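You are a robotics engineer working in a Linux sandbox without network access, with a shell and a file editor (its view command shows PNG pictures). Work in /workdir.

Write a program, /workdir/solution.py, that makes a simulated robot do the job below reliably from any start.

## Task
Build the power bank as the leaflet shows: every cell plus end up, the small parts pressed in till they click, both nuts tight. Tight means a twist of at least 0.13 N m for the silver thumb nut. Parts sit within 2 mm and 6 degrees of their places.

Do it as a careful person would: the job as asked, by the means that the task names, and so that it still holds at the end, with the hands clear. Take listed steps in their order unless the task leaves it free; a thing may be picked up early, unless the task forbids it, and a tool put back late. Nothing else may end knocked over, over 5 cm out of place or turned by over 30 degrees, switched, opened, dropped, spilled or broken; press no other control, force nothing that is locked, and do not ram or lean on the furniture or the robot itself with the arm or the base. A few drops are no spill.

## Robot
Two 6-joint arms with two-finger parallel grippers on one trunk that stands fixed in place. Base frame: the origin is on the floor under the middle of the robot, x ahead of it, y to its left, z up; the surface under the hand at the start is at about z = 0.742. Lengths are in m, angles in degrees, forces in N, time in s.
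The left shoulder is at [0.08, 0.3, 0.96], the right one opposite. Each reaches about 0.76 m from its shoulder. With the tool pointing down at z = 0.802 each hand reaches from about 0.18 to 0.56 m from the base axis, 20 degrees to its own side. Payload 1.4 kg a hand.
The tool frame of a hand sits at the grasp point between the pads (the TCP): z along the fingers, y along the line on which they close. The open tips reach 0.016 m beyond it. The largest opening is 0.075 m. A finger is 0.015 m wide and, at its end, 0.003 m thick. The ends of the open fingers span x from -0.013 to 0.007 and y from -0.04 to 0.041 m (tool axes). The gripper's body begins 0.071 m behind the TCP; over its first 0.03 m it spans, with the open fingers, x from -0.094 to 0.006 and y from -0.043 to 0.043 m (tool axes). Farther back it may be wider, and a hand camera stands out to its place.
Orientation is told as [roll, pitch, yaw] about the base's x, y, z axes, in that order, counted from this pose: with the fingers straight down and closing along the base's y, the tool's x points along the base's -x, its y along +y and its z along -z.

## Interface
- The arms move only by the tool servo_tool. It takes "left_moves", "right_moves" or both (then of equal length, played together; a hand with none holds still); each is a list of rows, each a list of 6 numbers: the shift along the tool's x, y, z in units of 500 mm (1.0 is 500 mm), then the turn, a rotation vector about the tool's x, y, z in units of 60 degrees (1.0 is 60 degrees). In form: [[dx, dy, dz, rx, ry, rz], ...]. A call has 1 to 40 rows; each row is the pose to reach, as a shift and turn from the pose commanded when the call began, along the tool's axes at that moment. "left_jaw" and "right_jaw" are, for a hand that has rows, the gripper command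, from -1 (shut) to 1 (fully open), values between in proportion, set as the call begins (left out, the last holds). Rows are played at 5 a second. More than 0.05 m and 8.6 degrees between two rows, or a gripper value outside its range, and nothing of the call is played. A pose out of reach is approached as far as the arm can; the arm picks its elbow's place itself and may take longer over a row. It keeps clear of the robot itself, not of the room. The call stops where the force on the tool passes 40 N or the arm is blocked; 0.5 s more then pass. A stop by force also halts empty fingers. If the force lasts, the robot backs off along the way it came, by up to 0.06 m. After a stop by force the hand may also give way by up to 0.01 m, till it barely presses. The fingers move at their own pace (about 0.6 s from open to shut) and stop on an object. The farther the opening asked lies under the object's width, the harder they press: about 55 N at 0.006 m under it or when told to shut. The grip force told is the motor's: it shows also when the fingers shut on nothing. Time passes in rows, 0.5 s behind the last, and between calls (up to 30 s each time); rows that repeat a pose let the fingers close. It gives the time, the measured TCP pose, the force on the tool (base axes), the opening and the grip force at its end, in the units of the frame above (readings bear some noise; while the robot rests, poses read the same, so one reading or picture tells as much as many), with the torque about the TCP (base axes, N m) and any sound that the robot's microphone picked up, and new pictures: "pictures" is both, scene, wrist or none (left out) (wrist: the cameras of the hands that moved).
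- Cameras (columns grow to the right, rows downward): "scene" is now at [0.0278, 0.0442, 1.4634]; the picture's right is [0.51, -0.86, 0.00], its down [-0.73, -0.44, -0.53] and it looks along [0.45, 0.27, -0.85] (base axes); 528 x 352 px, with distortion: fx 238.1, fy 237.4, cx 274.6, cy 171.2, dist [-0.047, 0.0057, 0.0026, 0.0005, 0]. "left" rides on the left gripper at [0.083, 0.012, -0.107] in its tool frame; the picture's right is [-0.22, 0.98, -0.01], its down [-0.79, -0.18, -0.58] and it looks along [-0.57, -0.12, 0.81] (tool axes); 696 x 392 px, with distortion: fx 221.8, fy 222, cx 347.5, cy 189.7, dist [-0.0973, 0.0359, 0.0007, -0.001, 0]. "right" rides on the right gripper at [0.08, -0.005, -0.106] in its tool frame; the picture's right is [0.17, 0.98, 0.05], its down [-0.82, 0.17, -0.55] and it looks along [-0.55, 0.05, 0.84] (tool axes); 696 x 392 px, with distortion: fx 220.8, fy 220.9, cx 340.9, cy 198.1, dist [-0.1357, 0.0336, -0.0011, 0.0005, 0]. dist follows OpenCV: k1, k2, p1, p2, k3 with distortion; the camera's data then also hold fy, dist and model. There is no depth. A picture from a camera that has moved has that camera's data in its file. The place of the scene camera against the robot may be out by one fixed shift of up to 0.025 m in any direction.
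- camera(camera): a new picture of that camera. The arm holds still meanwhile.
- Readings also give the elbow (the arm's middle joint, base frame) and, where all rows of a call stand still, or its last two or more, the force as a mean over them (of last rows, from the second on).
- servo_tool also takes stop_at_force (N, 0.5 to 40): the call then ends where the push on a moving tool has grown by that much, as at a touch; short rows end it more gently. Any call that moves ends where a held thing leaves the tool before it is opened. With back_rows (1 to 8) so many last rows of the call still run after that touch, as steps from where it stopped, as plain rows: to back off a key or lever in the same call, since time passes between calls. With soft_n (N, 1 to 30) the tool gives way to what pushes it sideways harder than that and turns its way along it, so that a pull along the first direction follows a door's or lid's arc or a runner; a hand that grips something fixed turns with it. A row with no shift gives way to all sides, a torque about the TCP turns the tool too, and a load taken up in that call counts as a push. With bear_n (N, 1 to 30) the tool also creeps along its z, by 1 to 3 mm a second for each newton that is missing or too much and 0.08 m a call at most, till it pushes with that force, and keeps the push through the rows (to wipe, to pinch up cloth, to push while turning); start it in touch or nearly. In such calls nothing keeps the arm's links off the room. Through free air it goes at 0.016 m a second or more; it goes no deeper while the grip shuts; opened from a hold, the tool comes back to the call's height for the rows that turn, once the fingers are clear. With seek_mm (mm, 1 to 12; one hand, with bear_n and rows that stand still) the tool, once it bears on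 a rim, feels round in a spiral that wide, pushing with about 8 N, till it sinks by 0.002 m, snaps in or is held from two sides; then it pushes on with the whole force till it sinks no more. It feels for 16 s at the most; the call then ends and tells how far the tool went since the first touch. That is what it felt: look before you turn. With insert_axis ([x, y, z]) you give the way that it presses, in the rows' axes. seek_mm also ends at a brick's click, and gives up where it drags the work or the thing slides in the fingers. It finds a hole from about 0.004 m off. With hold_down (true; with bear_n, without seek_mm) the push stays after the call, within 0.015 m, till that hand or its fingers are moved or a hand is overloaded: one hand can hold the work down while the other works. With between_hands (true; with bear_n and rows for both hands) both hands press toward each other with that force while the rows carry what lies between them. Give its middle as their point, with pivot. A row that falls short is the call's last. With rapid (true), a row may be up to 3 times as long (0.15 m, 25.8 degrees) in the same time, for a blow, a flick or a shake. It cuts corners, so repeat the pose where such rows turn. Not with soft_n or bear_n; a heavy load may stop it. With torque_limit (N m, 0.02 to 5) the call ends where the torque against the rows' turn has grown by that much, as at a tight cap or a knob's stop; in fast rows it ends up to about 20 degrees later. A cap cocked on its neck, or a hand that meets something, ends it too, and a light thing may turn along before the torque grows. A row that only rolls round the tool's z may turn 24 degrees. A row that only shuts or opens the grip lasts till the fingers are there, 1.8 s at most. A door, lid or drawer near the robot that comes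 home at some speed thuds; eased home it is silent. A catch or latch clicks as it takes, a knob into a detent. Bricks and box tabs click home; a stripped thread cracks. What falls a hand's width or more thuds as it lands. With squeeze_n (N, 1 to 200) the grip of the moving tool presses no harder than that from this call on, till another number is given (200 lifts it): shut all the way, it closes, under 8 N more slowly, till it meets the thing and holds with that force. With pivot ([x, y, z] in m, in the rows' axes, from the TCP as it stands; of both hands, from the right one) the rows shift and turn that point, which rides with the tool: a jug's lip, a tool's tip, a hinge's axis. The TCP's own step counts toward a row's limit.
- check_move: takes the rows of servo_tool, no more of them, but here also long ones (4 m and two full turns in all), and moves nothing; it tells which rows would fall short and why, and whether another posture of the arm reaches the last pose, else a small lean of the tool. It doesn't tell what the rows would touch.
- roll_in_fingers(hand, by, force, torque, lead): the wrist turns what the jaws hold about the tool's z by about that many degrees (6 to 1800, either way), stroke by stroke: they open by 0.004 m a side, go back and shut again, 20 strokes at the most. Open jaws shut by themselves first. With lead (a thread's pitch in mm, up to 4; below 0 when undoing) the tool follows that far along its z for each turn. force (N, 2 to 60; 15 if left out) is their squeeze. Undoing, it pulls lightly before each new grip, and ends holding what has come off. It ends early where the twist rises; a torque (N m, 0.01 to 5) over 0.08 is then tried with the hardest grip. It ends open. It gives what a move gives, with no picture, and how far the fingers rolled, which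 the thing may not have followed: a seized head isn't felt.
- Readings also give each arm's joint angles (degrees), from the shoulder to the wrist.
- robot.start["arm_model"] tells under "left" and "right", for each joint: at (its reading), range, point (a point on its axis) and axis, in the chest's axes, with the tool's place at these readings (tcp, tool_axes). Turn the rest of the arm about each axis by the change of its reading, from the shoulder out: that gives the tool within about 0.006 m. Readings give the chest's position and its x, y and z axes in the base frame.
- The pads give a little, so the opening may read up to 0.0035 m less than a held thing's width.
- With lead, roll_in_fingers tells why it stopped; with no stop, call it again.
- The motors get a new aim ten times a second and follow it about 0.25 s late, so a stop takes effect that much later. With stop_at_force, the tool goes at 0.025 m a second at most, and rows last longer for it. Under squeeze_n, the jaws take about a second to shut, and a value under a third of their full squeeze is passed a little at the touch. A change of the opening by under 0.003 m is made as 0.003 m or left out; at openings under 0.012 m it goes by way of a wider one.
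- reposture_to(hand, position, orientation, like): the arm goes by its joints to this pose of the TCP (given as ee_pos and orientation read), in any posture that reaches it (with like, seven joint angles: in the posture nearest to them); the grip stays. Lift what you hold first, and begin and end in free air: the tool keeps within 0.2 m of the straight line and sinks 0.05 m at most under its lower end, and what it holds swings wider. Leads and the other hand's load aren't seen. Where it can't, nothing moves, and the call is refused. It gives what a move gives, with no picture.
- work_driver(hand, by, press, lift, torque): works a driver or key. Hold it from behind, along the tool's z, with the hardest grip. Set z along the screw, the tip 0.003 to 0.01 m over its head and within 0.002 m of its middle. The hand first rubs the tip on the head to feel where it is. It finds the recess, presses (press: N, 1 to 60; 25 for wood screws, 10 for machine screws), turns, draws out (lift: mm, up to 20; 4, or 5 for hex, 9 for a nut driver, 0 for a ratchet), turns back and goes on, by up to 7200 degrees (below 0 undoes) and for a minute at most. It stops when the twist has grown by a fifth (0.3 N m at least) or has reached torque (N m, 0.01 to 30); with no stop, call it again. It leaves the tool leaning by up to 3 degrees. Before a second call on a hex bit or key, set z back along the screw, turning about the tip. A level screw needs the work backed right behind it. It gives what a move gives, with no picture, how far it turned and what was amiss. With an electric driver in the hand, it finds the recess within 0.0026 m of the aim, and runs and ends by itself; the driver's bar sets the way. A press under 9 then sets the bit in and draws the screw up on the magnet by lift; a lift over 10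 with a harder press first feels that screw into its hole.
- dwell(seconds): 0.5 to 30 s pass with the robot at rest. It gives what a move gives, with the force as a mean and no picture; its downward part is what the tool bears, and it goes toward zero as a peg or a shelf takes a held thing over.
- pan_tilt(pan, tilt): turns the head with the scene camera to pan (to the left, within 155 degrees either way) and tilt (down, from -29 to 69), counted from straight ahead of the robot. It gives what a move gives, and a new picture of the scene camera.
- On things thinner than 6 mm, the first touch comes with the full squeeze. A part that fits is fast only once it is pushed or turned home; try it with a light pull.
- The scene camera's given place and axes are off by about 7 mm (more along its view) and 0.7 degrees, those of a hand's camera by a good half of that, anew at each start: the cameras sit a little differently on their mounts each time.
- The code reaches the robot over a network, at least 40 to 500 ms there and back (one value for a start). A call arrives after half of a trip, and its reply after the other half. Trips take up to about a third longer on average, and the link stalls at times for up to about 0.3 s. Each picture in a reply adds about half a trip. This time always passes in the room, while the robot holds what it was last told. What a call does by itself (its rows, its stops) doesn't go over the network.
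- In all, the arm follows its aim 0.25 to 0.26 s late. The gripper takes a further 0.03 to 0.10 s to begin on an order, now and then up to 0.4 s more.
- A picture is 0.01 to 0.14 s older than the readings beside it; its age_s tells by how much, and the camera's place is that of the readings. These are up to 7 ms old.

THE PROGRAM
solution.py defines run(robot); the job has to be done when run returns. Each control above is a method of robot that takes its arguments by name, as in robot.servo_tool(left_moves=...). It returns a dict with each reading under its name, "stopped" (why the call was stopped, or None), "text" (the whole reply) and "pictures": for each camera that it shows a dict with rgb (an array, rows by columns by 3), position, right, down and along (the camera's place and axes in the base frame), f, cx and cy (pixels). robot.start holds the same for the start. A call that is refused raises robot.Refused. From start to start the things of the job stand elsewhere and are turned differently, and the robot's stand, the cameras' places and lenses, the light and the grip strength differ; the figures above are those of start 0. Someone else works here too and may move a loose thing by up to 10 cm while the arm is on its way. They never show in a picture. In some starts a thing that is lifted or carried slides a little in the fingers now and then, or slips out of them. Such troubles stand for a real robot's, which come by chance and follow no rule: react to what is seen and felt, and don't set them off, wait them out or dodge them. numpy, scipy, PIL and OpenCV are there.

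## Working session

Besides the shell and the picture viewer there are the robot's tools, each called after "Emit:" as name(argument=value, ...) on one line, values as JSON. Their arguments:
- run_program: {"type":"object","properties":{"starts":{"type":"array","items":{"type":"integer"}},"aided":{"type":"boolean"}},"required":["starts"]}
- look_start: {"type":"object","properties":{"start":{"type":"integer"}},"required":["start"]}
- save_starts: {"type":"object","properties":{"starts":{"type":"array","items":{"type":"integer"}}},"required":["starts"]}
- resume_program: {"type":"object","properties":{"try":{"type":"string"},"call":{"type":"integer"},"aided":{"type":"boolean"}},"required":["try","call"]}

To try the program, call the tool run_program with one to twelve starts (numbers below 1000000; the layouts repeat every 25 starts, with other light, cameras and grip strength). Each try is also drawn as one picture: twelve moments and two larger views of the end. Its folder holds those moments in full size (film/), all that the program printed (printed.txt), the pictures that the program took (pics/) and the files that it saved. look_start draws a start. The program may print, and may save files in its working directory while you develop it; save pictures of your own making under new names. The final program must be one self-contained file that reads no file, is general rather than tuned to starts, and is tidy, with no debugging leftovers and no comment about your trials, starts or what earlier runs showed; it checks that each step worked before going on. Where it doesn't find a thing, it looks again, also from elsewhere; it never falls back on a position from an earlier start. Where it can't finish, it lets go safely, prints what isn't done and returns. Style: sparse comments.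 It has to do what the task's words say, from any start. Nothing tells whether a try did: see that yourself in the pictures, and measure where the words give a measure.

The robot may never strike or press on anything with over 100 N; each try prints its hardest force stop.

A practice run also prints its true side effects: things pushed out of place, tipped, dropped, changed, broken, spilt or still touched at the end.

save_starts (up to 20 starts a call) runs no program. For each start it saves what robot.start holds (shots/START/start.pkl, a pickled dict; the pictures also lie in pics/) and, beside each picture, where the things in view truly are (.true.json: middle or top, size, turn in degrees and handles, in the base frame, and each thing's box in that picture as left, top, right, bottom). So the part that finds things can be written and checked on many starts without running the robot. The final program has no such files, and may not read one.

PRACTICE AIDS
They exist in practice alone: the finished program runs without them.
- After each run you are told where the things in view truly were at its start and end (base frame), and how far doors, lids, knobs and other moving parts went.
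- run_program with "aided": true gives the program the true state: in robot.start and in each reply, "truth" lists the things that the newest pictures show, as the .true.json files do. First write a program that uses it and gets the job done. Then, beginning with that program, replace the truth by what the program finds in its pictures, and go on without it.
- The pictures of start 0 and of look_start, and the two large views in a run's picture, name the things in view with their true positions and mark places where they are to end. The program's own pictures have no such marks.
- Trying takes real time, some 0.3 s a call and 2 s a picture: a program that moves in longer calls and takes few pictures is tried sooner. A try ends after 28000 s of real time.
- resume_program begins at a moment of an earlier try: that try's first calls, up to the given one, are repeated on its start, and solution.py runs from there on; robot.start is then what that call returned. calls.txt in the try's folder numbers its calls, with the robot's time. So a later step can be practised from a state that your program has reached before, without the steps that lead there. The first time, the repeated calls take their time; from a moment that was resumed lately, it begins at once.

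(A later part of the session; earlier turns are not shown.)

```bash
cd /workdir && head -c 29000 src/60_grasp.py
```

```text
# ---------------------------------------------------------------- choosing grasps

# Place (x, y), direction and width of each pinch, the heights of the fingertips and of the part there, and a cost.
PINCHES = {
    **dict.fromkeys(("pink cell", "green cell"), [(0, 0, 0, 18, z, z + 10, (55 - z) / 25) for z in (55, 42, 28, 3)]),
    "contact plate": [(x, 0, 0, 44, z, 4, abs(x) / 25 + (z == 0)) for x in (0, -20, 20, -38, 38, -46, 46) for z in (-2.5, 0)],
    "charge board": [(x, 0, 0, 36, z, 2.6, abs(x) / 25 + (z == 0)) for x in (0, -16, 16) for z in (-0.8, 0)],
    "lamp chip": [(0, 0, turn, 18, 1.7, 5, 0) for turn in (0, 90)],
    "port block": [(0, 0, 0, 30, 6, 15, 0), (0, 0, 90, 16, 6, 15, 0)],
    "sleeve": [(x, 0, 0, 54, 52, 70, abs(x) / 25) for x in (0, -20, 20, -40, 40, -50, 50)],
    "top plate": [(x, 0, 0, 54, 0.5, 6, abs(x) / 25) for x in (0, -20, 20, -40, 40, -50, 50)],
    "nut": [(0, 0, 0, 20, 3.8, 13, 0)],
    "button": [(0, 0, 0, 12.3, 7.8, 14, 0)],
    "dome": [(0, 0, 0, 25.8, 7.5, 13.2, 0)],
}
FLAT = "charge board", "lamp chip"
SYMMETRY = {"lamp chip": 4, "port block": 2, "sleeve": 2}
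PAD = MM * np.array([(x, 0, z) for x in np.arange(-9, 6.6, 0.5) for z in np.arange(-5, 14.1, 0.5) if z + abs(x) < 20])
Grasp = collections.namedtuple("Grasp", "T approach width opening cost")
Plan = collections.namedtuple("Plan", "cost thing arm grasp goal")


def grasps(thing):
    """The poses of a hand that pinches the thing as it lies, in the thing's frame."""
    return grasps_from(thing.shape, (0, 0, 1) if thing.upright else tuple(thing.T[2, :3].round(2)))


@functools.lru_cache(4)
def grasps_from(shape, up):
    found, scale, upright = [], shape.scale, up == (0, 0, 1)
    tall = shape.box[1, 2]
    for x, y, turn, width, tip, top, cost in PINCHES[shape.name] + [(0, 0, None, tall + 0.5, 0, tall, 3)]:
        axes = np.array([UP, -UP]) if turn is None else rot(2, np.arange(turn, 360, 15 if shape.round else 180) * DEG)[:, :, 1]
        axes = axes[abs(axes @ up) < 0.14 + 0.1 * (not shape.round)]
        if not len(axes) or upright and top < tall - 6:
            continue
        ahead = unit(np.cross(axes, up))
        frames = pose(np.stack([ahead, axes, np.cross(ahead, axes)], -1), scale * np.array([x, y, (tip + top) / 2]))
        depth = (top - tip) / 2 if upright else np.clip(-((shape.edges[:, :3] - frames[0, :3, 3] / scale) @ up).min() - 1.5, 1, 4.5)
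        twistable = upright and shape.box[1, :2].max() > max(14, 0.6 * width)
        for lean, twist in itertools.product(range(-45, 71, 5), (0, 12, -12, 24, -24, 35, -35) if twistable else (0,)):
            pad = PAD @ tool_axes(0, lean * DEG).T
            z = -depth * scale - pad[:, 2].min()
            touching = pad[(pad[:, 2] + z > -(tip + top) / 2 * scale) & (pad[:, 2] + z < depth * scale)]
            T = pose(tool_axes(0, lean * DEG), (-touching[:, 0].mean(), 0, z))
            opening = width * scale / np.cos(twist * DEG) + 16 * MM * abs(np.tan(twist * DEG)) + 14 * MM
            found += [Grasp(*poses, width * scale, min(opening, 0.075), cost + (lean / 50) ** 2 + abs(twist) / 8)
                      for poses in frames[:, None] @ spin(2, [0, twist * DEG]) @ T if opening < 0.084]
    return found


def alike(shape, T):
    """All poses in which the shape looks the same."""
    count = 24 if shape.round else SYMMETRY.get(shape.name, 1)
    return (T[..., None, :, :] @ spin(2, np.arange(count) * 2 * np.pi / count)).reshape(-1, 4, 4)


def levelled(shape, R):
    """The nearest way for the shape to lie flat."""
    ways = np.r_[[unit(R[2] * [1, 1, 0])] if shape.round else compass(4), [UP, -UP]]
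    return Rotation.align_vectors(UP, R @ ways[np.argmax(ways @ R[2])])[0].as_matrix() @ R


def placings(shape, places, lie):
    return places[:, None] @ spin(2, np.arange(24) * 15 * DEG) @ resting(shape, lie, 0)


def ends(shape):
    return shape.bounds() * [not shape.round, 0, 0]


def aside(shape, T, goal):
    return (apply(T, ends(shape)) - apply(goal, ends(shape)))[:, :2].ravel()


class Handler(Rig):
    """Picks parts up and steers them to their places."""

    STRADDLE, PITCH, TIGHT = 0.034, 0.75 * MM, 0.185
    setbacks = 0

    def strain(self, arm, tools, lift, thing, slant=0.25):
        """A cost that grows as the tool poses, also when lifted, near the arm's limits; endless where the hand has no room."""
        outer = np.r_[apply(arm.calibration.mount, corners((-0.023, -0.023, -0.03), (0.023, 0.023, 0))),
                      corners(*PALM[1]), [(-0.044, 0, -0.2), (0.02, 0, -0.12)]]
        costs = np.full(tools.shape[:-2], np.inf)
        fine = (abs(tools[..., 2, 1]) < slant) & ((tools[..., 2, :3] @ outer.T).min(-1) + tools[..., 2, 3] > self.scene.level)
        room = np.minimum(*(arm.room(arm.joints(shift(z=z) @ tools[fine])) for z in (0, lift)))
        fine[fine] = room > 0
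        costs[fine] = np.where(self.scene.inside(apply(tools[fine], outer), thing).any(-1), np.inf,
                               3 * np.exp(-room[room > 0] / (7 * DEG)) + 0.6 * abs(tools[fine][:, 2, 1]) / slant ** 2)
        return costs

    def choose_grasp(self, thing, goal, release, hover):
        """The cheapest plan to take the thing to the goal, over which the hand works between two heights."""
        shape, rooms, options = thing.shape, {}, []
        candidates, goals = grasps(thing), alike(shape, goal)
        poses, approaches = np.reshape([grasp[:2] for grasp in candidates], (-1, 2, 4, 4)).swapaxes(0, 1)

        def crowding(arm, T, gap):
            key = arm, round(gap, 3), T.round(3).tobytes()
            if key not in rooms:
                rooms[key] = self.clearance(arm, arm.joints(T), arm.hand(gap, (None, None)), [thing])
            return 1.5 * np.exp(-rooms[key] / (4 * MM)) if rooms[key] > -MM else np.inf

        for arm in self.arms:
            picking = self.strain(arm, thing.T @ approaches, (20 if "cell" in shape.name else 5) * MM, thing)
            picking += [grasp.cost for grasp in candidates] + RANDOM.uniform(0, min(self.setbacks, 3), len(poses))
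            costs = picking + 1.5 * self.strain(arm, shift(z=release) @ goals[:, None] @ poses, hover - release, thing)
            options += [Plan(costs[i, k], thing, arm, candidates[k], goals[i]) for i, k in np.argwhere(costs < 16)]
        best = Plan(np.inf, thing, None, None, None)
        for cost, _, arm, grasp, T in sorted(options, key=lambda plan: plan.cost):
            if cost > best.cost:
                break
            cost += crowding(arm, thing.T @ grasp.approach, grasp.opening)
            if cost < best.cost:
                cost += crowding(arm, shift(z=release) @ T @ grasp.T, grasp.width + 0.005)
                turned = moved(shift(z=3 * MM) @ thing.T @ grasp.approach @ inv(grasp.T), shape.balls())
                if cost < best.cost and (np.allclose(grasp.T, grasp.approach) or self.scene.clearance(turned, [thing]) > 0):
                    best = Plan(cost, thing, arm, grasp, T)
        return best

    def ease(self, thing, spots, candidates, costs):
        """For each spot, the least cost of holding the thing there in one of the grasps, whose other costs are given by arm."""
        total = np.full(spots.shape[:-2], np.inf)
        for arm in self.arms:
            level = [self.strain(arm, spots[::-(len(spots) // 5 + 1)] @ grasp.T, 0, thing).min() if cost < 16 else np.inf
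                     for grasp, cost in zip(candidates, costs[arm])]
            for k in np.argsort(costs[arm] + level)[:min(12, np.isfinite(level).sum())]:
                total = np.minimum(total, costs[arm][k] + self.strain(arm, spots @ candidates[k].T, 5 * MM, thing))
        return total

    def choose_stopover(self, thing, task=None, lie=np.eye(3), avoid=None):
        """A plan that sets the thing down where a new grasp can go on with the task; its cost covers both."""
        shape, start, candidates, places = thing.shape, thing.T, grasps(thing), self.scene.free_spots(thing)
        spots, rests = (placings(shape, places, R) for R in (lie, levelled(shape, lie)))
        best = Plan(np.inf, thing, None, None, None)
        if not candidates or not len(spots):
            return best
        _, approaches, _, _, own = (np.array(column) for column in zip(*candidates))
        remoteness = sum(norm(spots[..., :2, 3] - arm.base[:2]) for arm in self.arms)
        costs = self.ease(thing, spots, candidates, {arm: own + self.strain(arm, start @ approaches, 5 * MM, thing) for arm in self.arms})
        costs += 3 * remoteness + RANDOM.uniform(0, 0.5, costs.shape)
        if avoid:
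            costs[norm(spots[..., :3, 3] - avoid.middle) < 0.15] = np.inf
        if task:
            (goal, release, hover), rested = task, Thing(shape, rests[0, 0])
            turns = len(alike(shape, start)) if rested.upright else 1
            candidates = grasps(rested)[::24 if turns == 24 else 1]
            poses, _, _, _, own = (np.array(column) for column in zip(*candidates))
            tools = shift(z=release) @ alike(shape, goal)[:, None] @ poses
            going = self.ease(thing, rests, candidates, {arm: own + self.strain(arm, tools, hover - release, thing).min(0) for arm in self.arms})
            costs += np.min([np.roll(going, k, 1) for k in range(0, 24, 24 // turns)], axis=0, initial=30)
        for tried in range(25):
            k = np.unravel_index(costs.argmin(), costs.shape)
            if costs[k] == np.inf or (tried > 5 and (best.cost < 30 or best.arm is None)):
                break
            costs += 3 * np.exp(-norm(spots[..., :3, 3] - spots[k][:3, 3]) / 0.05 - norm(spots[..., :3, 0] - spots[k][:3, 0]) * (not shape.round))
            plan = self.choose_grasp(thing, spots[k], MM, 8 * MM)
            thing.T = rests[k]
            onward = min(self.choose_grasp(thing, *task).cost, 30 + 20 * remoteness[k]) if task and plan.arm else 3 * remoteness[k]
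            thing.T = start
            best = min(best, plan._replace(cost=plan.cost + onward), key=lambda plan: plan.cost)
        return best

    def choose_turn(self, thing):
        """A plan that sets the thing down nearer to upright, or else as it lies at a better place for that."""
        def lies(tilt):
            return [rot(axis, sign * tilt * DEG) for axis in (0, 1) for sign in (1, -1)][:1 if shape.round or not tilt else 4]

        def task(tilt):
            few = places[[abs(norm((places[:, :3, 3] - arm.base)[:, :2]) - reach).argmin() for arm in self.arms for reach in (0.22, 0.42)]]
            return np.array([placings(shape, few, lie)[:, ::2] for lie in lies(tilt)]), MM, 8 * MM

        shape, places = thing.shape, self.scene.free_spots(thing)
        tilts, onward = (0,) if "cell" in shape.name else (0, 10, 18), None
        if thing.T[2, 2] < -0.5:
            tilts, onward = ((90, 100), task(10)) if len(shape.lies) > 2 else ((60, 70, 80), None)
        for tilt in tilts:
            plan = min((self.choose_stopover(thing, onward, lie) for lie in lies(tilt)), key=lambda plan: plan.cost)
            if plan.arm:
                return plan
        return self.choose_stopover(thing, task(tilts[-1]), levelled(shape, thing.T[:3, :3]))

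    def remoteness(self, point):
        return min(norm((point - arm.base)[:2]) for arm in self.arms)

    def settle(self, arm, goal, miss, tries=6):
        """Steers the joints to the goal till the miss, in shares of what is allowed, is small enough."""
        aim, T = arm.aim_for(goal), arm.tool_at(goal)
        way = arm.trail(arm.line(T))
        self.make_room(arm, [goal])
        for k in range(tries):
            self.follow(arm, way + arm.shiver(aim))
            self.look(arm)
            arm.bias += 0.15 * np.clip(aim - arm.reading - arm.bias, -0.3 * DEG, 0.3 * DEG)
            trace("   miss", (arm.tool - T)[:3, 3] / MM, round(miss(), 1), round(arm.view.support))
            if miss() < 1 + 0.2 * k:
                break
            aim, way = aim + arm.towards(T) / min(1.2 + 0.4 * k, 2), []

    def confirm(self, arm, thing, near=False):
        """Makes sure that the thing still lies where it was seen; from near, the hand's shadow leaves less to judge by."""
        views, before = [self.look(arm)], thing.T
        others = [other for other in self.scene.things if other is not thing]
        fit([thing.doubt(1.5 if near else 3, 0.5, 0.5, 3)], views, others)
        rating = likeness(thing, views, others)(thing.T[None], 0)[0]
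        placed = arm.view.support > 40
        searches = 0 if near or thing.reviewed and placed else 1 if thing.reviewed else 2
        for flat, turn, gain, least in [(5, 6, 1.15, 0.15), (15, 15, 1.4, 0.3)][:searches]:
            if rating < 0.4:
                rival = Thing(thing.shape, before).doubt(flat, 0.5, 0.5, turn)
                better = search(rival, views, others, 400)
                if better > max(gain * rating, least):
                    fit([rival.doubt(2, 0.5, 0.5, 3)], views, others)
                    thing.T, rating = rival.T, better
        trace("  seen", (thing.T - before)[:3, 3] / MM, round(rating, 2), round(thing.agreement, 2), round(arm.view.support))
        if rating < 0.15 * thing.shape.plainness and not near and not thing.reviewed:
            self.lose(thing, "is no longer where it was")
        if norm(thing.T[:3, 3] - before[:3, 3]) > (4 if near or placed else 7) * MM:
            self.unsure.append(thing)
            raise Trouble(f"the {thing} has moved")
        thing.reviewed = False

    def pick(self, plan):
        _, thing, arm, grasp, _ = plan
        above = self.rise(arm, arm.joints(thing.T @ grasp.approach), arm.hand(grasp.opening), [thing])
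        self.travel(arm, above[min(3, len(above) - 1)], grasp.opening)
        self.focus = thing
        self.confirm(arm, thing)
        T = thing.T @ grasp.approach
        allowed = MM * np.array([1.5, 1.5, 1.5 if T[2, 3] > self.scene.level + 0.05 and thing.radius > 0.03 else 0.6])
        self.steer(arm, thing, T, allowed)
        self.confirm(arm, thing, near=True)
        self.focus = None
        for rows, squeeze in (9, 6), (3, 30):
            arm.play([arm.aim] * rows, gap=0, squeeze_n=squeeze)
        trace("  gap", arm.gap / MM, round(grasp.width / MM, 1))
        if not -4 * MM < arm.gap - grasp.width < 2 * MM:
            self.follow(arm, [arm.aim] * 4, gap=max(grasp.opening, arm.gap + 8 * MM))
            self.back_off(arm, thing)
            self.lose(thing, "was not caught well")
        # The shutting fingers centre the part and turn it into line.
        grip = inv(self.look(arm).tool) @ thing.T
        pinch = grip @ grasp.T
        grip = shift(y=-pinch[1, 3]) @ about(pinch[:3, 3], cv2.Rodrigues(np.cross(pinch[:3, 1], [0, 1, 0]))[0]) @ grip
        arm.held, arm.grip, arm.sure_grip, arm.width = thing, grip, grip, arm.gap
        self.gauge(arm, slips=[(0.5, 0.5)])
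        arm.sure_grip = arm.grip

    def gauge(self, arm, base=None, slips=((1.5, 2), (4, 8))):
        """Finds the held part, and with both cameras the base that it goes on, in new pictures."""
        views, held, things, trials = [self.look(a) for a in (arm, arm.partner)[:2 if base else 1]], arm.held, self.scene.things, []
        if base:
            before = base.T
            fit([base.doubt(0.7, 0.1, 0.01, 0.7)], views, things, loose_views=True)
            self.scene.move_stack(base, before)
        for slide, swing in slips:
            lever = adjoint(inv(arm.grip)) * np.r_[MM * np.array([slide, 0.6, slide]), DEG * np.array([0.7, swing, 0.7])]
            held.T, held.cov = arm.view.tool @ arm.sure_grip, lever @ lever.T
            rating = search(held, views, things, colour_weight=0.6)
            trials.append((0.89 * rating - 0.03 if trials else rating, held.T, held.cov, bool(trials)))
            if rating > 0.6:
                break
        held.rating, held.T, held.cov, slid = max(trials, key=lambda trial: trial[0])
        fit([held], views, things, (2, 1.5))
        trace("   gauge", offset(arm.sure_grip, inv(arm.view.tool) @ held.T) / np.repeat([MM, DEG], 3), [round(100 * t[0]) for t in trials], round(held.agreement, 2), base and (offset(before, base.T)[[0, 1, 5]] / [MM, MM, DEG], round(float(base.agreement), 2), [len(outline(v, held, things)[0]) for v in views], round(norm(views[1].eye - held.middle), 2)))
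        arm.locate()
        arm.grip = inv(arm.tool) @ held.T
        if slid and held.rating > 0.3 or base and likeness(held, views[1:], things, 0.6)(held.T[None], 0)[0] > 0.35:
            arm.sure_grip = arm.grip

    def trim(self, arm, miss, tolerance):
        """Steers by the wrist alone, which moves finest, till the miss is within the tolerance."""
        for k in range(5):
            now, step = miss(arm.q), arm.wrist_step(miss)
            trace("    trim", now[:4] / MM, round(arm.view.support))
            if abs(now).max() < tolerance * (1 + 0.15 * k) or abs(miss(arm.q + step) - now).max() < tolerance / 2:
                break
            self.follow(arm, arm.shiver(arm.aim + np.clip(step * (0.7 if k else 0.95), -1.5 * DEG, 1.5 * DEG), WRIST_ONLY))
            self.look(arm)

    def descend(self, arm, T, height=7 * MM, tolerance=1.2 * MM):
        """Takes aim from above, and lets the shoulder alone sink till the tool is at the pose or rests on something."""
        def landing():
            return arm.swung(arm.q, (T - arm.tool)[2, 3])

        self.settle(arm, arm.swung(arm.joints(T), height), lambda: norm((arm.tool_at(landing()) - T)[:2, 3]) / tolerance)
        touch, lead = arm.aim + landing() - arm.q, 0.35 * DEG
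        while lead < 1.4 * DEG and (arm.tool - T)[2, 3] > 0.6 * MM:
            self.follow(arm, np.linspace(arm.aim, touch + lead * SHOULDER_ONLY, 3 if lead > 0.4 * DEG else 7))
            lead += np.clip((landing() - arm.q)[1], 0.1 * DEG, 0.3 * DEG)

    def steer(self, arm, thing, T, allowed):
        """Brings the open hand to a pose about the thing, within what is allowed along the base's axes."""
        def miss():
            return (abs(arm.tool - T)[:3, 3] / allowed).max()

        self.settle(arm, arm.joints(T), miss, 3)
        if miss() > 1.5:
            self.descend(arm, T)
            trace("   sunk", (arm.tool - T)[:3, 3] / MM)
        if abs(arm.tool - T)[:3, 3].max() > (5 + 0.5 * self.setbacks) * MM:
            self.back_off(arm, thing)
            self.unsure += self.scene.neighbours(thing)
            raise Trouble(f"the hand does not get to the {thing}")

    def line_up(self, arm, goal, tolerance, hover=3.5 * MM):
        """Brings the held part to where the shoulder alone can lower it into the pose; returns the aim for that."""
        held = arm.held

        def landing(q):
            return arm.swung(q, (goal - arm.tool_at(q) @ arm.grip)[2, 3])

        def miss(q):
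            return aside(held.shape, arm.tool_at(landing(q)) @ arm.grip, goal)

        self.settle(arm, arm.swung(arm.joints(goal @ inv(arm.grip)), hover),
                    lambda: max(abs(miss(arm.q)).max(), abs(held.T[2, 3] - goal[2, 3] - hover)) / (2.5 * MM))
        self.trim(arm, miss, tolerance)
        return arm.aim + landing(arm.q) - arm.q

    def lower(self, arm, touch, height):
        """Lowers the shoulder past the aim for a touch, against its friction, till the tool has sunk by the height."""
        down, level = arm.swung(arm.q, -MM) - arm.q, arm.tool[2, 3] - height
        for lead in DEG * np.array([0.9, 1.25, 1.6]):
            self.follow(arm, np.linspace(arm.aim, touch + 4 * down + lead * SHOULDER_ONLY, 7))
            if arm.tool[2, 3] < level + 0.7 * MM:
                break

    def enter(self, arm, seat, entry, play, attempt):
        """Lines the held part up over its seat, whose mouth is at the height entry, and tells whether it went in."""
        def inside(least=2 * MM):
            self.look(arm)
            depth = goal[2, 3] - apply(held.T, ends(held.shape))[:, 2].max()
            trace("   depth", offset(seat.at(entry), held.T) / np.repeat([MM, DEG], 3), arm.force, knack)
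            beside = abs(aside(held.shape, held.T, goal)).max()
            if shallow:
                return arm.clicked or depth > -2 * MM and beside < (3.5 if knack == "hook" or seat.name in FLAT else 2) * MM
            return depth > least and beside < play + (3 if peg else 1.5) * MM

        held, goal, nut = arm.held, seat.at(entry), seat.name == "nut"
        peg, shallow = held.shape.round and held.radius < 0.025, entry < 2.5 * MM
        knack = "hook" if shallow and attempt % 2 or peg and not nut and attempt % 3 != 1 else "seek" if peg else "stir"
        if knack == "hook" and self.hook(arm, seat.at(0.4 * entry) if shallow else goal):
            return inside()
        touch = self.line_up(arm, goal, max(0.6 * play, 0.5 * MM))
        self.lower(arm, touch, (held.T - goal)[2, 3])
        if not shallow and inside():
            return True
        sinking = np.arange(-2, 9 if attempt or peg else 4.5, 0.16)[:, None] * (arm.swung(arm.q, -MM) - arm.q)
        self.follow(arm, arm.stir(touch, 2.2 + 0.08 * attempt, len(sinking)) + sinking)
        if peg and not inside() and not arm.play([arm.aim] * 3, bear_n=6, seek_mm=3, insert_axis=(-arm.tool[2, :3]).tolist()):
            arm.let_up(self.robot.dwell(seconds=0.5))
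        # A nut sinks so little onto its stud that the cameras may not see it.
        return inside((1.2 - 0.8 * attempt) * MM) if nut else inside()

    def hook(self, arm, goal):
        """Slides the tilted part along till its lowest point catches in the seat, and rights it; tells whether there was room."""
        def tool(back, tilt):
            turn = about(apply(goal, corner), cv2.Rodrigues(np.cross(UP, way) * tilt * slope)[0])
            return shift(*-3.5 * MM * back * way) @ turn @ goal @ inv(arm.grip)

        shape, k = arm.held.shape, np.arange(49)
        half = shape.bounds()[1] * [1, 1, 0]
        if shape.round:
            slope, ways = 14 * DEG, np.outer([1, -1], unit(np.cross(arm.tool[:3, 1], UP))) @ goal[:3, :3]
        else:
            slope, ways = min(2.2 * MM / half[:2].min(), 11 * DEG), compass(8)[1::2]
        for way in RANDOM.permutation(ways):
            corner, way = half * (way if shape.round else np.sign(way)), goal[:3, :3] @ way
            tools = np.array([tool(*stage) for stage in zip(np.interp(k, [6, 15], [1, 0]), np.interp(k, [22, 38], [1, 0]))])
            path, start = arm.joints(tools), tools[0] @ arm.grip
            if arm.room(path).min() > 3 * DEG and self.can_hold(arm, shift(z=2.5 * MM) @ start):
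                touch = self.line_up(arm, start, 0.7 * MM)
                self.lower(arm, touch, (arm.held.T - start)[2, 3])
                forces = np.outer(np.interp(k, [8, 20, 38, 46], [0, 2.2, 2.2, 0.5]), way) - 6 * UP
                aims = [q - path[0] + arm.yielding(q, apply(goal, corner), force) for q, force in zip(path, forces)]
                self.follow(arm, arm.stir(touch, 1.3, 48) + aims[1:])
                return True
        return False

    def slide(self, arm, seat, height):
        """Moves the held part straight up or down, with a trembling wrist."""
        way = arm.trail(arm.line(shift(z=height - seat.miss(arm.held)[1]) @ arm.tool, 1.2 * MM))
        self.follow(arm, [aim + (-1) ** k * 1.5 * arm.STICTION * WRIST_ONLY for k, aim in enumerate(way)] + way[-1:])
        self.look(arm)

    def can_hold(self, arm, goal, room=0.0):
        q = arm.joints(goal @ inv(arm.grip))
        return arm.room(q) > -2 * DEG and self.clearance(arm, q, arm.hand(load=(None, None))) > room

    def set_aside(self, arm):
        """Sets the held thing down on a free spot nearby, upright if the grip allows it."""
        thing = arm.held
        for lift, lie in itertools.product((0, 8 * MM, 20 * MM), (np.eye(3), (arm.tool @ arm.grip)[:3, :3])):
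            spots = placings(thing.shape, self.scene.free_spots(thing), lie).reshape(-1, 4, 4)
            costs = self.strain(arm, shift(z=lift) @ spots @ inv(arm.grip), 0.01, thing)
            costs += 4 * norm(spots[:, :3, 3] - thing.middle) - 200 * spots[:, 2, 3] * (not lift)
            for k in np.argsort(costs)[:min(300, np.isfinite(costs).sum())]:
                if self.can_hold(arm, shift(z=4 * MM + lift) @ spots[k]):
                    self.unsure.append(thing)
                    return self.set_down(arm, spots[k])
        raise Trouble(f"there is no room to set the {thing} down")

    def set_down(self, arm, goal):
        self.travel(arm, arm.joints(shift(z=8 * MM) @ goal @ inv(arm.grip)))
        self.follow(arm, arm.shiver(arm.aim_for(arm.joints(shift(z=8 * MM) @ goal @ inv(arm.grip)))))
        self.gauge(arm)
        self.follow(arm, arm.trail(arm.line(shift(z=goal[2, 3] - arm.held.T[2, 3] - 2 * MM) @ arm.tool, 1.5 * MM)))
        self.gauge(arm)
        thing = arm.held
        ground = goal[2, 3] - thing.shape.reach(-goal[2, :3])
        thing.T = shift(*thing.middle[:2]) @ spin(2, heading(thing.T @ inv(goal))) @ resting(thing.shape, levelled(thing.shape, goal[:3, :3]), ground)
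        self.let_go(arm)

    def let_go(self, arm):
        thing, width = arm.held, arm.gap
        gaps = [min(width + extra, 0.075) for extra in (0.014, 0.01, 0.006)]
        gap = next((g for g in gaps if self.clearance(arm, arm.q, arm.hand(g, (None, None))) > MM), gaps[-1])
        arm.held = None
        self.follow(arm, [arm.aim] * 4, gap=gap)
        self.back_off(arm, thing)

    def back_off(self, arm, thing):
        self.follow(arm, arm.trail(self.rise(arm, arm.q, arm.hand(), [thing])[1:4]))

    def choose_touch(self, thing, spots, force, roll=0, ways=np.zeros((1, 3)), depth=0.4 * MM):
        """The cost, the arm and the tool poses with which the shut fingers, reaching below the spots by the depth, push them along the ways."""
        grid = np.array(list(itertools.product(range(0, 360, 10), range(-20, 71, 5), range(-roll, roll + 1, 22))))
        grid = grid + bool(roll) * RANDOM.uniform(-1, 1, grid.shape) * [5, 2.5, 11]
        R = tool_axes(grid[:, 0] * DEG, grid[:, 1] * DEG) @ rot(2, grid[:, 2] * DEG)
        tips = np.concatenate([np.linspace(hull[:4], hull[4:], 6) for hull in hand_hulls(0)[[3, 4, 9, 10]]]).reshape(-1, 3) @ np.swapaxes(R, 1, 2)
        level = tips[..., 2:].min(1, keepdims=True) + depth
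        weights = np.swapaxes(np.exp(tips @ ways.T / MM) * (tips[..., 2:] < level), 1, 2)
        tools = pose(R[:, None], spots - weights @ tips / weights.sum(2, keepdims=True) * [1, 1, 0] - level * UP)
        costs = np.array([self.strain(arm, tools, 0.01, thing, 1).max(1) + 2 * norm(arm.tool[:3, 3] - spots[0]) for arm in self.arms])
        costs += (grid[:, 1] / 35) ** 2 + abs(grid[:, 2]) / 200
        for i, k in list(zip(*np.unravel_index(np.argsort(costs, None), costs.shape)))[:min(500, np.isfinite(costs).sum())]:
            arm = self.arms[i]
            if all(arm.room(q + arm.yielding(q, spot, -force * UP)) > 0
                   and self.clearance(arm, arm.swung(q, -3 * MM * bool(roll)), arm.hand(0), [thing]) > (1.5 - min(self.setbacks, 3)) * MM
                   for q, spot in zip(arm.joints(tools[k]), spots)):
                return costs[i, k], arm, tools[k]
        return np.inf, None, None

    def touch_down(self, arm, T, height=7 * MM, tolerance=1.2 * MM):
        self.travel(arm, arm.swung(arm.joints(T), height + 5 * MM), 0)
        self.look(arm)
        self.descend(arm, T, height, tolerance)

    def press(self, thing, top, way):
        """Pushes the thing down with shut fingers, after drawing it along the way if there is one; tells whether it clicked."""
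        spot = apply(thing.T, top) + 3 * MM * way
        _, arm, tools = self.choose_touch(thing, spot[None], 35)
        if arm is None:
            raise Trouble(f"no hand can press the {thing}")
        self.touch_down(arm, tools[0])
        arm.heard = ""
        if way.any():
            forces = np.outer(np.interp(np.arange(36), [3, 22, 28, 33], [0, 2.4, 2.4, 0]), way) - 5 * UP
            self.follow(arm, arm.stir(arm.aim_for(arm.q), 1.3, 36) + arm.yielding(arm.q, spot, forces))
            trace("   rubbed", way, arm.heard, self.look(arm).tool[:3, 3] / MM - tools[0, :3, 3] / MM)
        clicked = arm.clicked or self.push(arm, spot)
        self.back_off(arm, thing)
        return clicked

    def pulls(self, thing):
        """Ways to draw a small thing along under a fingertip: a cost, its poses, and the touch."""
        top = (*thing.middle[:2], thing.T[2, 3] + thing.shape.reach(thing.T[2, :3]))
        for way, length in itertools.product(compass(16), np.arange(0.02, 0.13, 0.01)):
            moves = pose(p=np.linspace(0, length, 6)[:, None] * way)
            last = self.remoteness(thing.middle + length * way)
            if last < max(self.remoteness(thing.middle) - 0.015, 0.55):
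                bare = sample(self.scene.bare, (thing.middle[:2] + moves[:, :2, 3] - self.scene.AREA[0]) / Mosaic.PITCH) > 0.012
                cost = 40 * length * (3 - 2 * bare.mean()) + 100 * max(last - 0.65, 0) + 8 * (last > 0.668)
                start =
```

```bash
cd /workdir && tail -c +28700 src/60_grasp.py
```

```text
remoteness(thing.middle) - 0.015, 0.55):
                bare = sample(self.scene.bare, (thing.middle[:2] + moves[:, :2, 3] - self.scene.AREA[0]) / Mosaic.PITCH) > 0.012
                cost = 40 * length * (3 - 2 * bare.mean()) + 100 * max(last - 0.65, 0) + 8 * (last > 0.668)
                start = np.interp(self.remoteness(thing.middle), (0.725, 0.742), (-5 * MM, 5 * MM))
                yield cost, moves @ thing.T, dict(spots=top + np.linspace(start, length + 3 * MM, 6)[:, None] * way)

    def swings(self, thing):
        """Ways to turn a long thing by a push at one end, likewise."""
        (x, y, tall), lift = thing.shape.bounds()[1], thing.T[2, 3] - self.scene.level
        for angle, end in itertools.product(DEG * np.array([25, -25, 40, -40, 55, -55, 70, -70]), (1, -1)):
            pivot, side = apply(thing.T, (-end * x * (0.15 if lift > 7 * MM else 0.7), 0, 0)), end * np.sign(angle)
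            poses = np.array([about(pivot, R) @ thing.T for R in rot(2, np.linspace(0, angle, 5))])
            spots = apply(np.r_[[thing.T @ shift(y=-side * 9 * MM)], poses], [(end * (x - 10 * MM), -side * y, tall - 2 * MM)])[:, 0]
            ways = side * poses[[0, *range(5)], :3, 1]
            outward = self.remoteness(spots[2]) > self.remoteness(spots[1])
            if outward and tall > 0.02:
                spots[:, 2] = self.scene.level + 0.03
            depth = spots[0, 2] - self.scene.level - 5 * MM
            yield 3 * abs(angle) + 7 * outward, poses, dict(spots=spots, ways=ways, depth=np.clip(depth, MM, 0.025 if outward else 0.012))

    def choose_coax(self, thing, bound=np.inf):
        """The cheapest way under the bound to shift the thing with a fingertip: its cost, the arm, its tool poses and where the thing ends."""
        small = thing.shape.round or thing.radius < 0.025
        start, skip, options, best = thing.T, [thing, *self.scene.risers[:0 if small else None]], [], (bound, None, None, None)
        for cost, poses, touch in sorted(self.pulls(thing) if small else self.swings(thing), key=lambda way: way[0]):
            rooms = [self.scene.clearance(moved(T, thing.shape.balls()), skip, False) for T in (start, *poses)]
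            if min(rooms) > min(rooms[0] - MM, 2 * MM) and len(options) < 40 and cost + 3 < bound:
                thing.T, cost = poses[-1], cost + RANDOM.uniform(0, min(0.4 * self.setbacks ** 2, 3))
                options.append((cost + min(self.choose_grasp(thing, thing.T, MM, MM).cost, 30) / 2, thing.T, touch))
                thing.T = start
        for cost, end, touch in sorted(options, key=lambda option: option[0]):
            if cost + 3 < best[0]:
                touching, arm, tools = self.choose_touch(thing, force=4, roll=110, **touch)
                best = min(best, (cost + touching, arm, tools, end), key=lambda option: option[0])
        return best

    def coax(self, thing, arm, tools, end):
        """Moves the shut fingers along, resting lightly on the thing or on the ground unless they work high over it."""
        trace("coax", thing, arm.side, offset(thing.T, end) / np.repeat([MM, DEG], 3), arm.joints(tools[0]) / DEG, round(np.arccos(-tools[0, 2, 2]) / DEG), round(self.remoteness(end[:3, 3]), 3))
        small, self.focus = thing.shape.round or thing.radius < 0.025, thing
        self.unsure += [thing, *self.scene.neighbours(thing)]
        self.touch_down(arm, tools[0], 12 * MM if small else 18 * MM, 1.8 * MM)
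        way = arm.way(np.concatenate([np.linspace(a, b, 4, endpoint=False) for a, b in zip(tools, tools[1:])] + [tools[-1:]]))
        weight = [arm.yielding(q, thing.middle, -(2.5 if small else 1.2 * (thing.shape.name != "sleeve")) * UP) for q in way]
        self.follow(arm, [arm.aim_for(way[0]) + weight[0]] * 2)
        self.follow(arm, np.add(arm.trail(way), weight))
        thing.origin, thing.T = thing.middle, end
        self.follow(arm, arm.trail([arm.swung(arm.q, z * MM) for z in (5, 12, 20, 28)]))

    def push(self, arm, spot, forces=(8, 15, 21, 27, 33), **options):
        """Pushes down at the spot, harder and harder, and tells whether something clicked."""
        q, arm.heard, extra = arm.q, "", np.zeros(3)
        for force in forces:
            stopped = arm.play(np.linspace(arm.aim, arm.aim_for(q) + arm.yielding(q, spot, extra - force * UP), 6), **options)
            extra += [0.3, 0.3, 0.7] * np.clip(arm.force - force * UP, -4, 4)
            trace("   press", force, arm.force, arm.heard)
            if arm.clicked or stopped:
                break
        self.follow(arm, np.linspace(arm.aim, arm.aim_for(q) + arm.yielding(q, spot, -2.0 * arm.clicked * UP), 8))
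        return arm.clicked

    def choose_stroke(self, nut):
        """The arm, and its grasps on the nut one after another, for the longest clockwise stroke."""
        options = []
        for arm, grasp in itertools.product(self.arms, grasps(nut)[::24]):
            if grasp.T[0, 2] > np.sin(12 * DEG):
                outward = np.arctan2(*apply(inv(nut.T), arm.base)[1::-1]) + np.pi
                poses = spin(2, outward - np.arange(-112, 113, 7) * DEG) @ grasp.T
                joints = arm.joints(nut.T @ poses)
                free = [arm.room(q) > 3 * DEG and self.clearance(arm, q, arm.hand(self.STRADDLE), [nut]) > 3 * MM for q in joints]
                for good, cost in (free, 9), (free & (joints[:, 2] > 45 * DEG), 0):
                    runs = [list(run) for fine, run in itertools.groupby(range(len(poses)), good.__getitem__) if fine]
                    cost += 3 * grasp.T[0, 2] + RANDOM.uniform(0, 3 * self.setbacks)
                    options += [(len(run) - cost, arm, poses[run]) for run in runs if len(run) > 3]
        if not options:
            raise Trouble("no hand can turn the nut")
        return max(options, key=lambda option: option[0])[1:]

    def straddle(self, arm, nut, grasp):
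        T = nut.T @ grasp
        if norm(offset(arm.tool, T) / np.repeat([6 * MM, 20 * DEG], 3)) > 1:
            self.travel(arm, arm.swung(arm.joints(T), 0.018), self.STRADDLE)
            self.look(arm)
        self.steer(arm, nut, T, 1.1 * MM)

    def stroke(self, arm, tools, squeeze):
        """Turns with a grip so light that it slips on a snug nut, and swings back open."""
        way = arm.way(tools)
        slid_off = arm.play([arm.aim] * 7 + arm.trail(way), gap=0, squeeze_n=squeeze) or arm.gap < 15 * MM
        back = way[:norm(way - arm.q).argmin() + 1][::-1]
        trace("  stroke", round(arm.gap / MM, 1), (arm.tool - tools[-1])[:3, 3] / MM)
        self.follow(arm, [arm.aim] * 4 + arm.trail([*back, back[-1]]), gap=self.STRADDLE)
        return not slid_off

    def twist_home(self, arm, nut, grasp, angle):
        """Turns the nut in small steps with a hard grip, by the angle at most, and returns the twist that it took."""
        def twist(step):
            turned.append(turned[-1] + step)
            self.follow(arm, arm.trail([arm.way(about(nut.middle, rot(2, -turned[-1])) @ start)] * 3))
            return (arm.torque + np.cross(arm.tool[:3, 3] - nut.middle, arm.force))[2]

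        def gripped():
            return abs(arm.gap / nut.shape.scale - 18.8) < 3

        def taken():
            return max(np.mean(twists[-3:]) - 0.035, np.mean(twists[-6:]), twists[-1] - 0.2) - friction

        self.straddle(arm, nut, grasp)
        start, turned = arm.tool, [0]
        friction = np.mean([twist(2.5 * DEG) for _ in range(4)][1:])
        twists = [friction] * 6
        self.follow(arm, [arm.aim] * 7, gap=0, squeeze_n=60)
        while gripped() and turned[-1] < angle and taken() < self.TIGHT:
            twists.append(twist(DEG * (2.5 if len(twists) < 8 or twists[-1] > friction + 0.12 else 5)))
        trace("  twist", round(friction, 2), np.round((np.array(twists[4:]) - friction) * 100), round(arm.gap / MM))
        result = taken() if gripped() else 0.05
        self.follow(arm, [arm.aim_for(arm.q)] * 2)
        self.follow(arm, [arm.aim] * 4, gap=self.STRADDLE)
        return result

    def screw(self, nut, seat, height):
        """Spins the nut down from the given height over its seat, and tells whether it came tight."""
        nut.T, twist = seat.at(), 0.0
        arm, poses = self.choose_stroke(nut)
        self.make_room(arm, arm.joints(nut.T @ poses))
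        advance = self.PITCH * 7 * (len(poses) - 1) / 360
        for squeeze in 8, *[12] * 9:
            misses = 0
            for k in range(int(max(height, 0.7 * MM) / advance) + 1 if twist < 0.04 else 0):
                left = max(height - (k + 1) * advance, 0)
                nut.T = seat.at(left)
                if misses or k % 5 == 0:
                    self.straddle(arm, nut, poses[0])
                misses = 0 if self.stroke(arm, nut.T @ poses, squeeze) else misses + 1
                if misses > (3 if left > 1.5 * MM else 0):
                    break
            first = RANDOM.integers(len(poses) // 2)
            nut.T, height = seat.at(), 0
            twist = self.twist_home(arm, nut, poses[first], 7 * DEG * (len(poses) - 1 - first))
            if twist >= self.TIGHT or misses > 3:
                break
        self.back_off(arm, nut)
        return twist >= self.TIGHT
```

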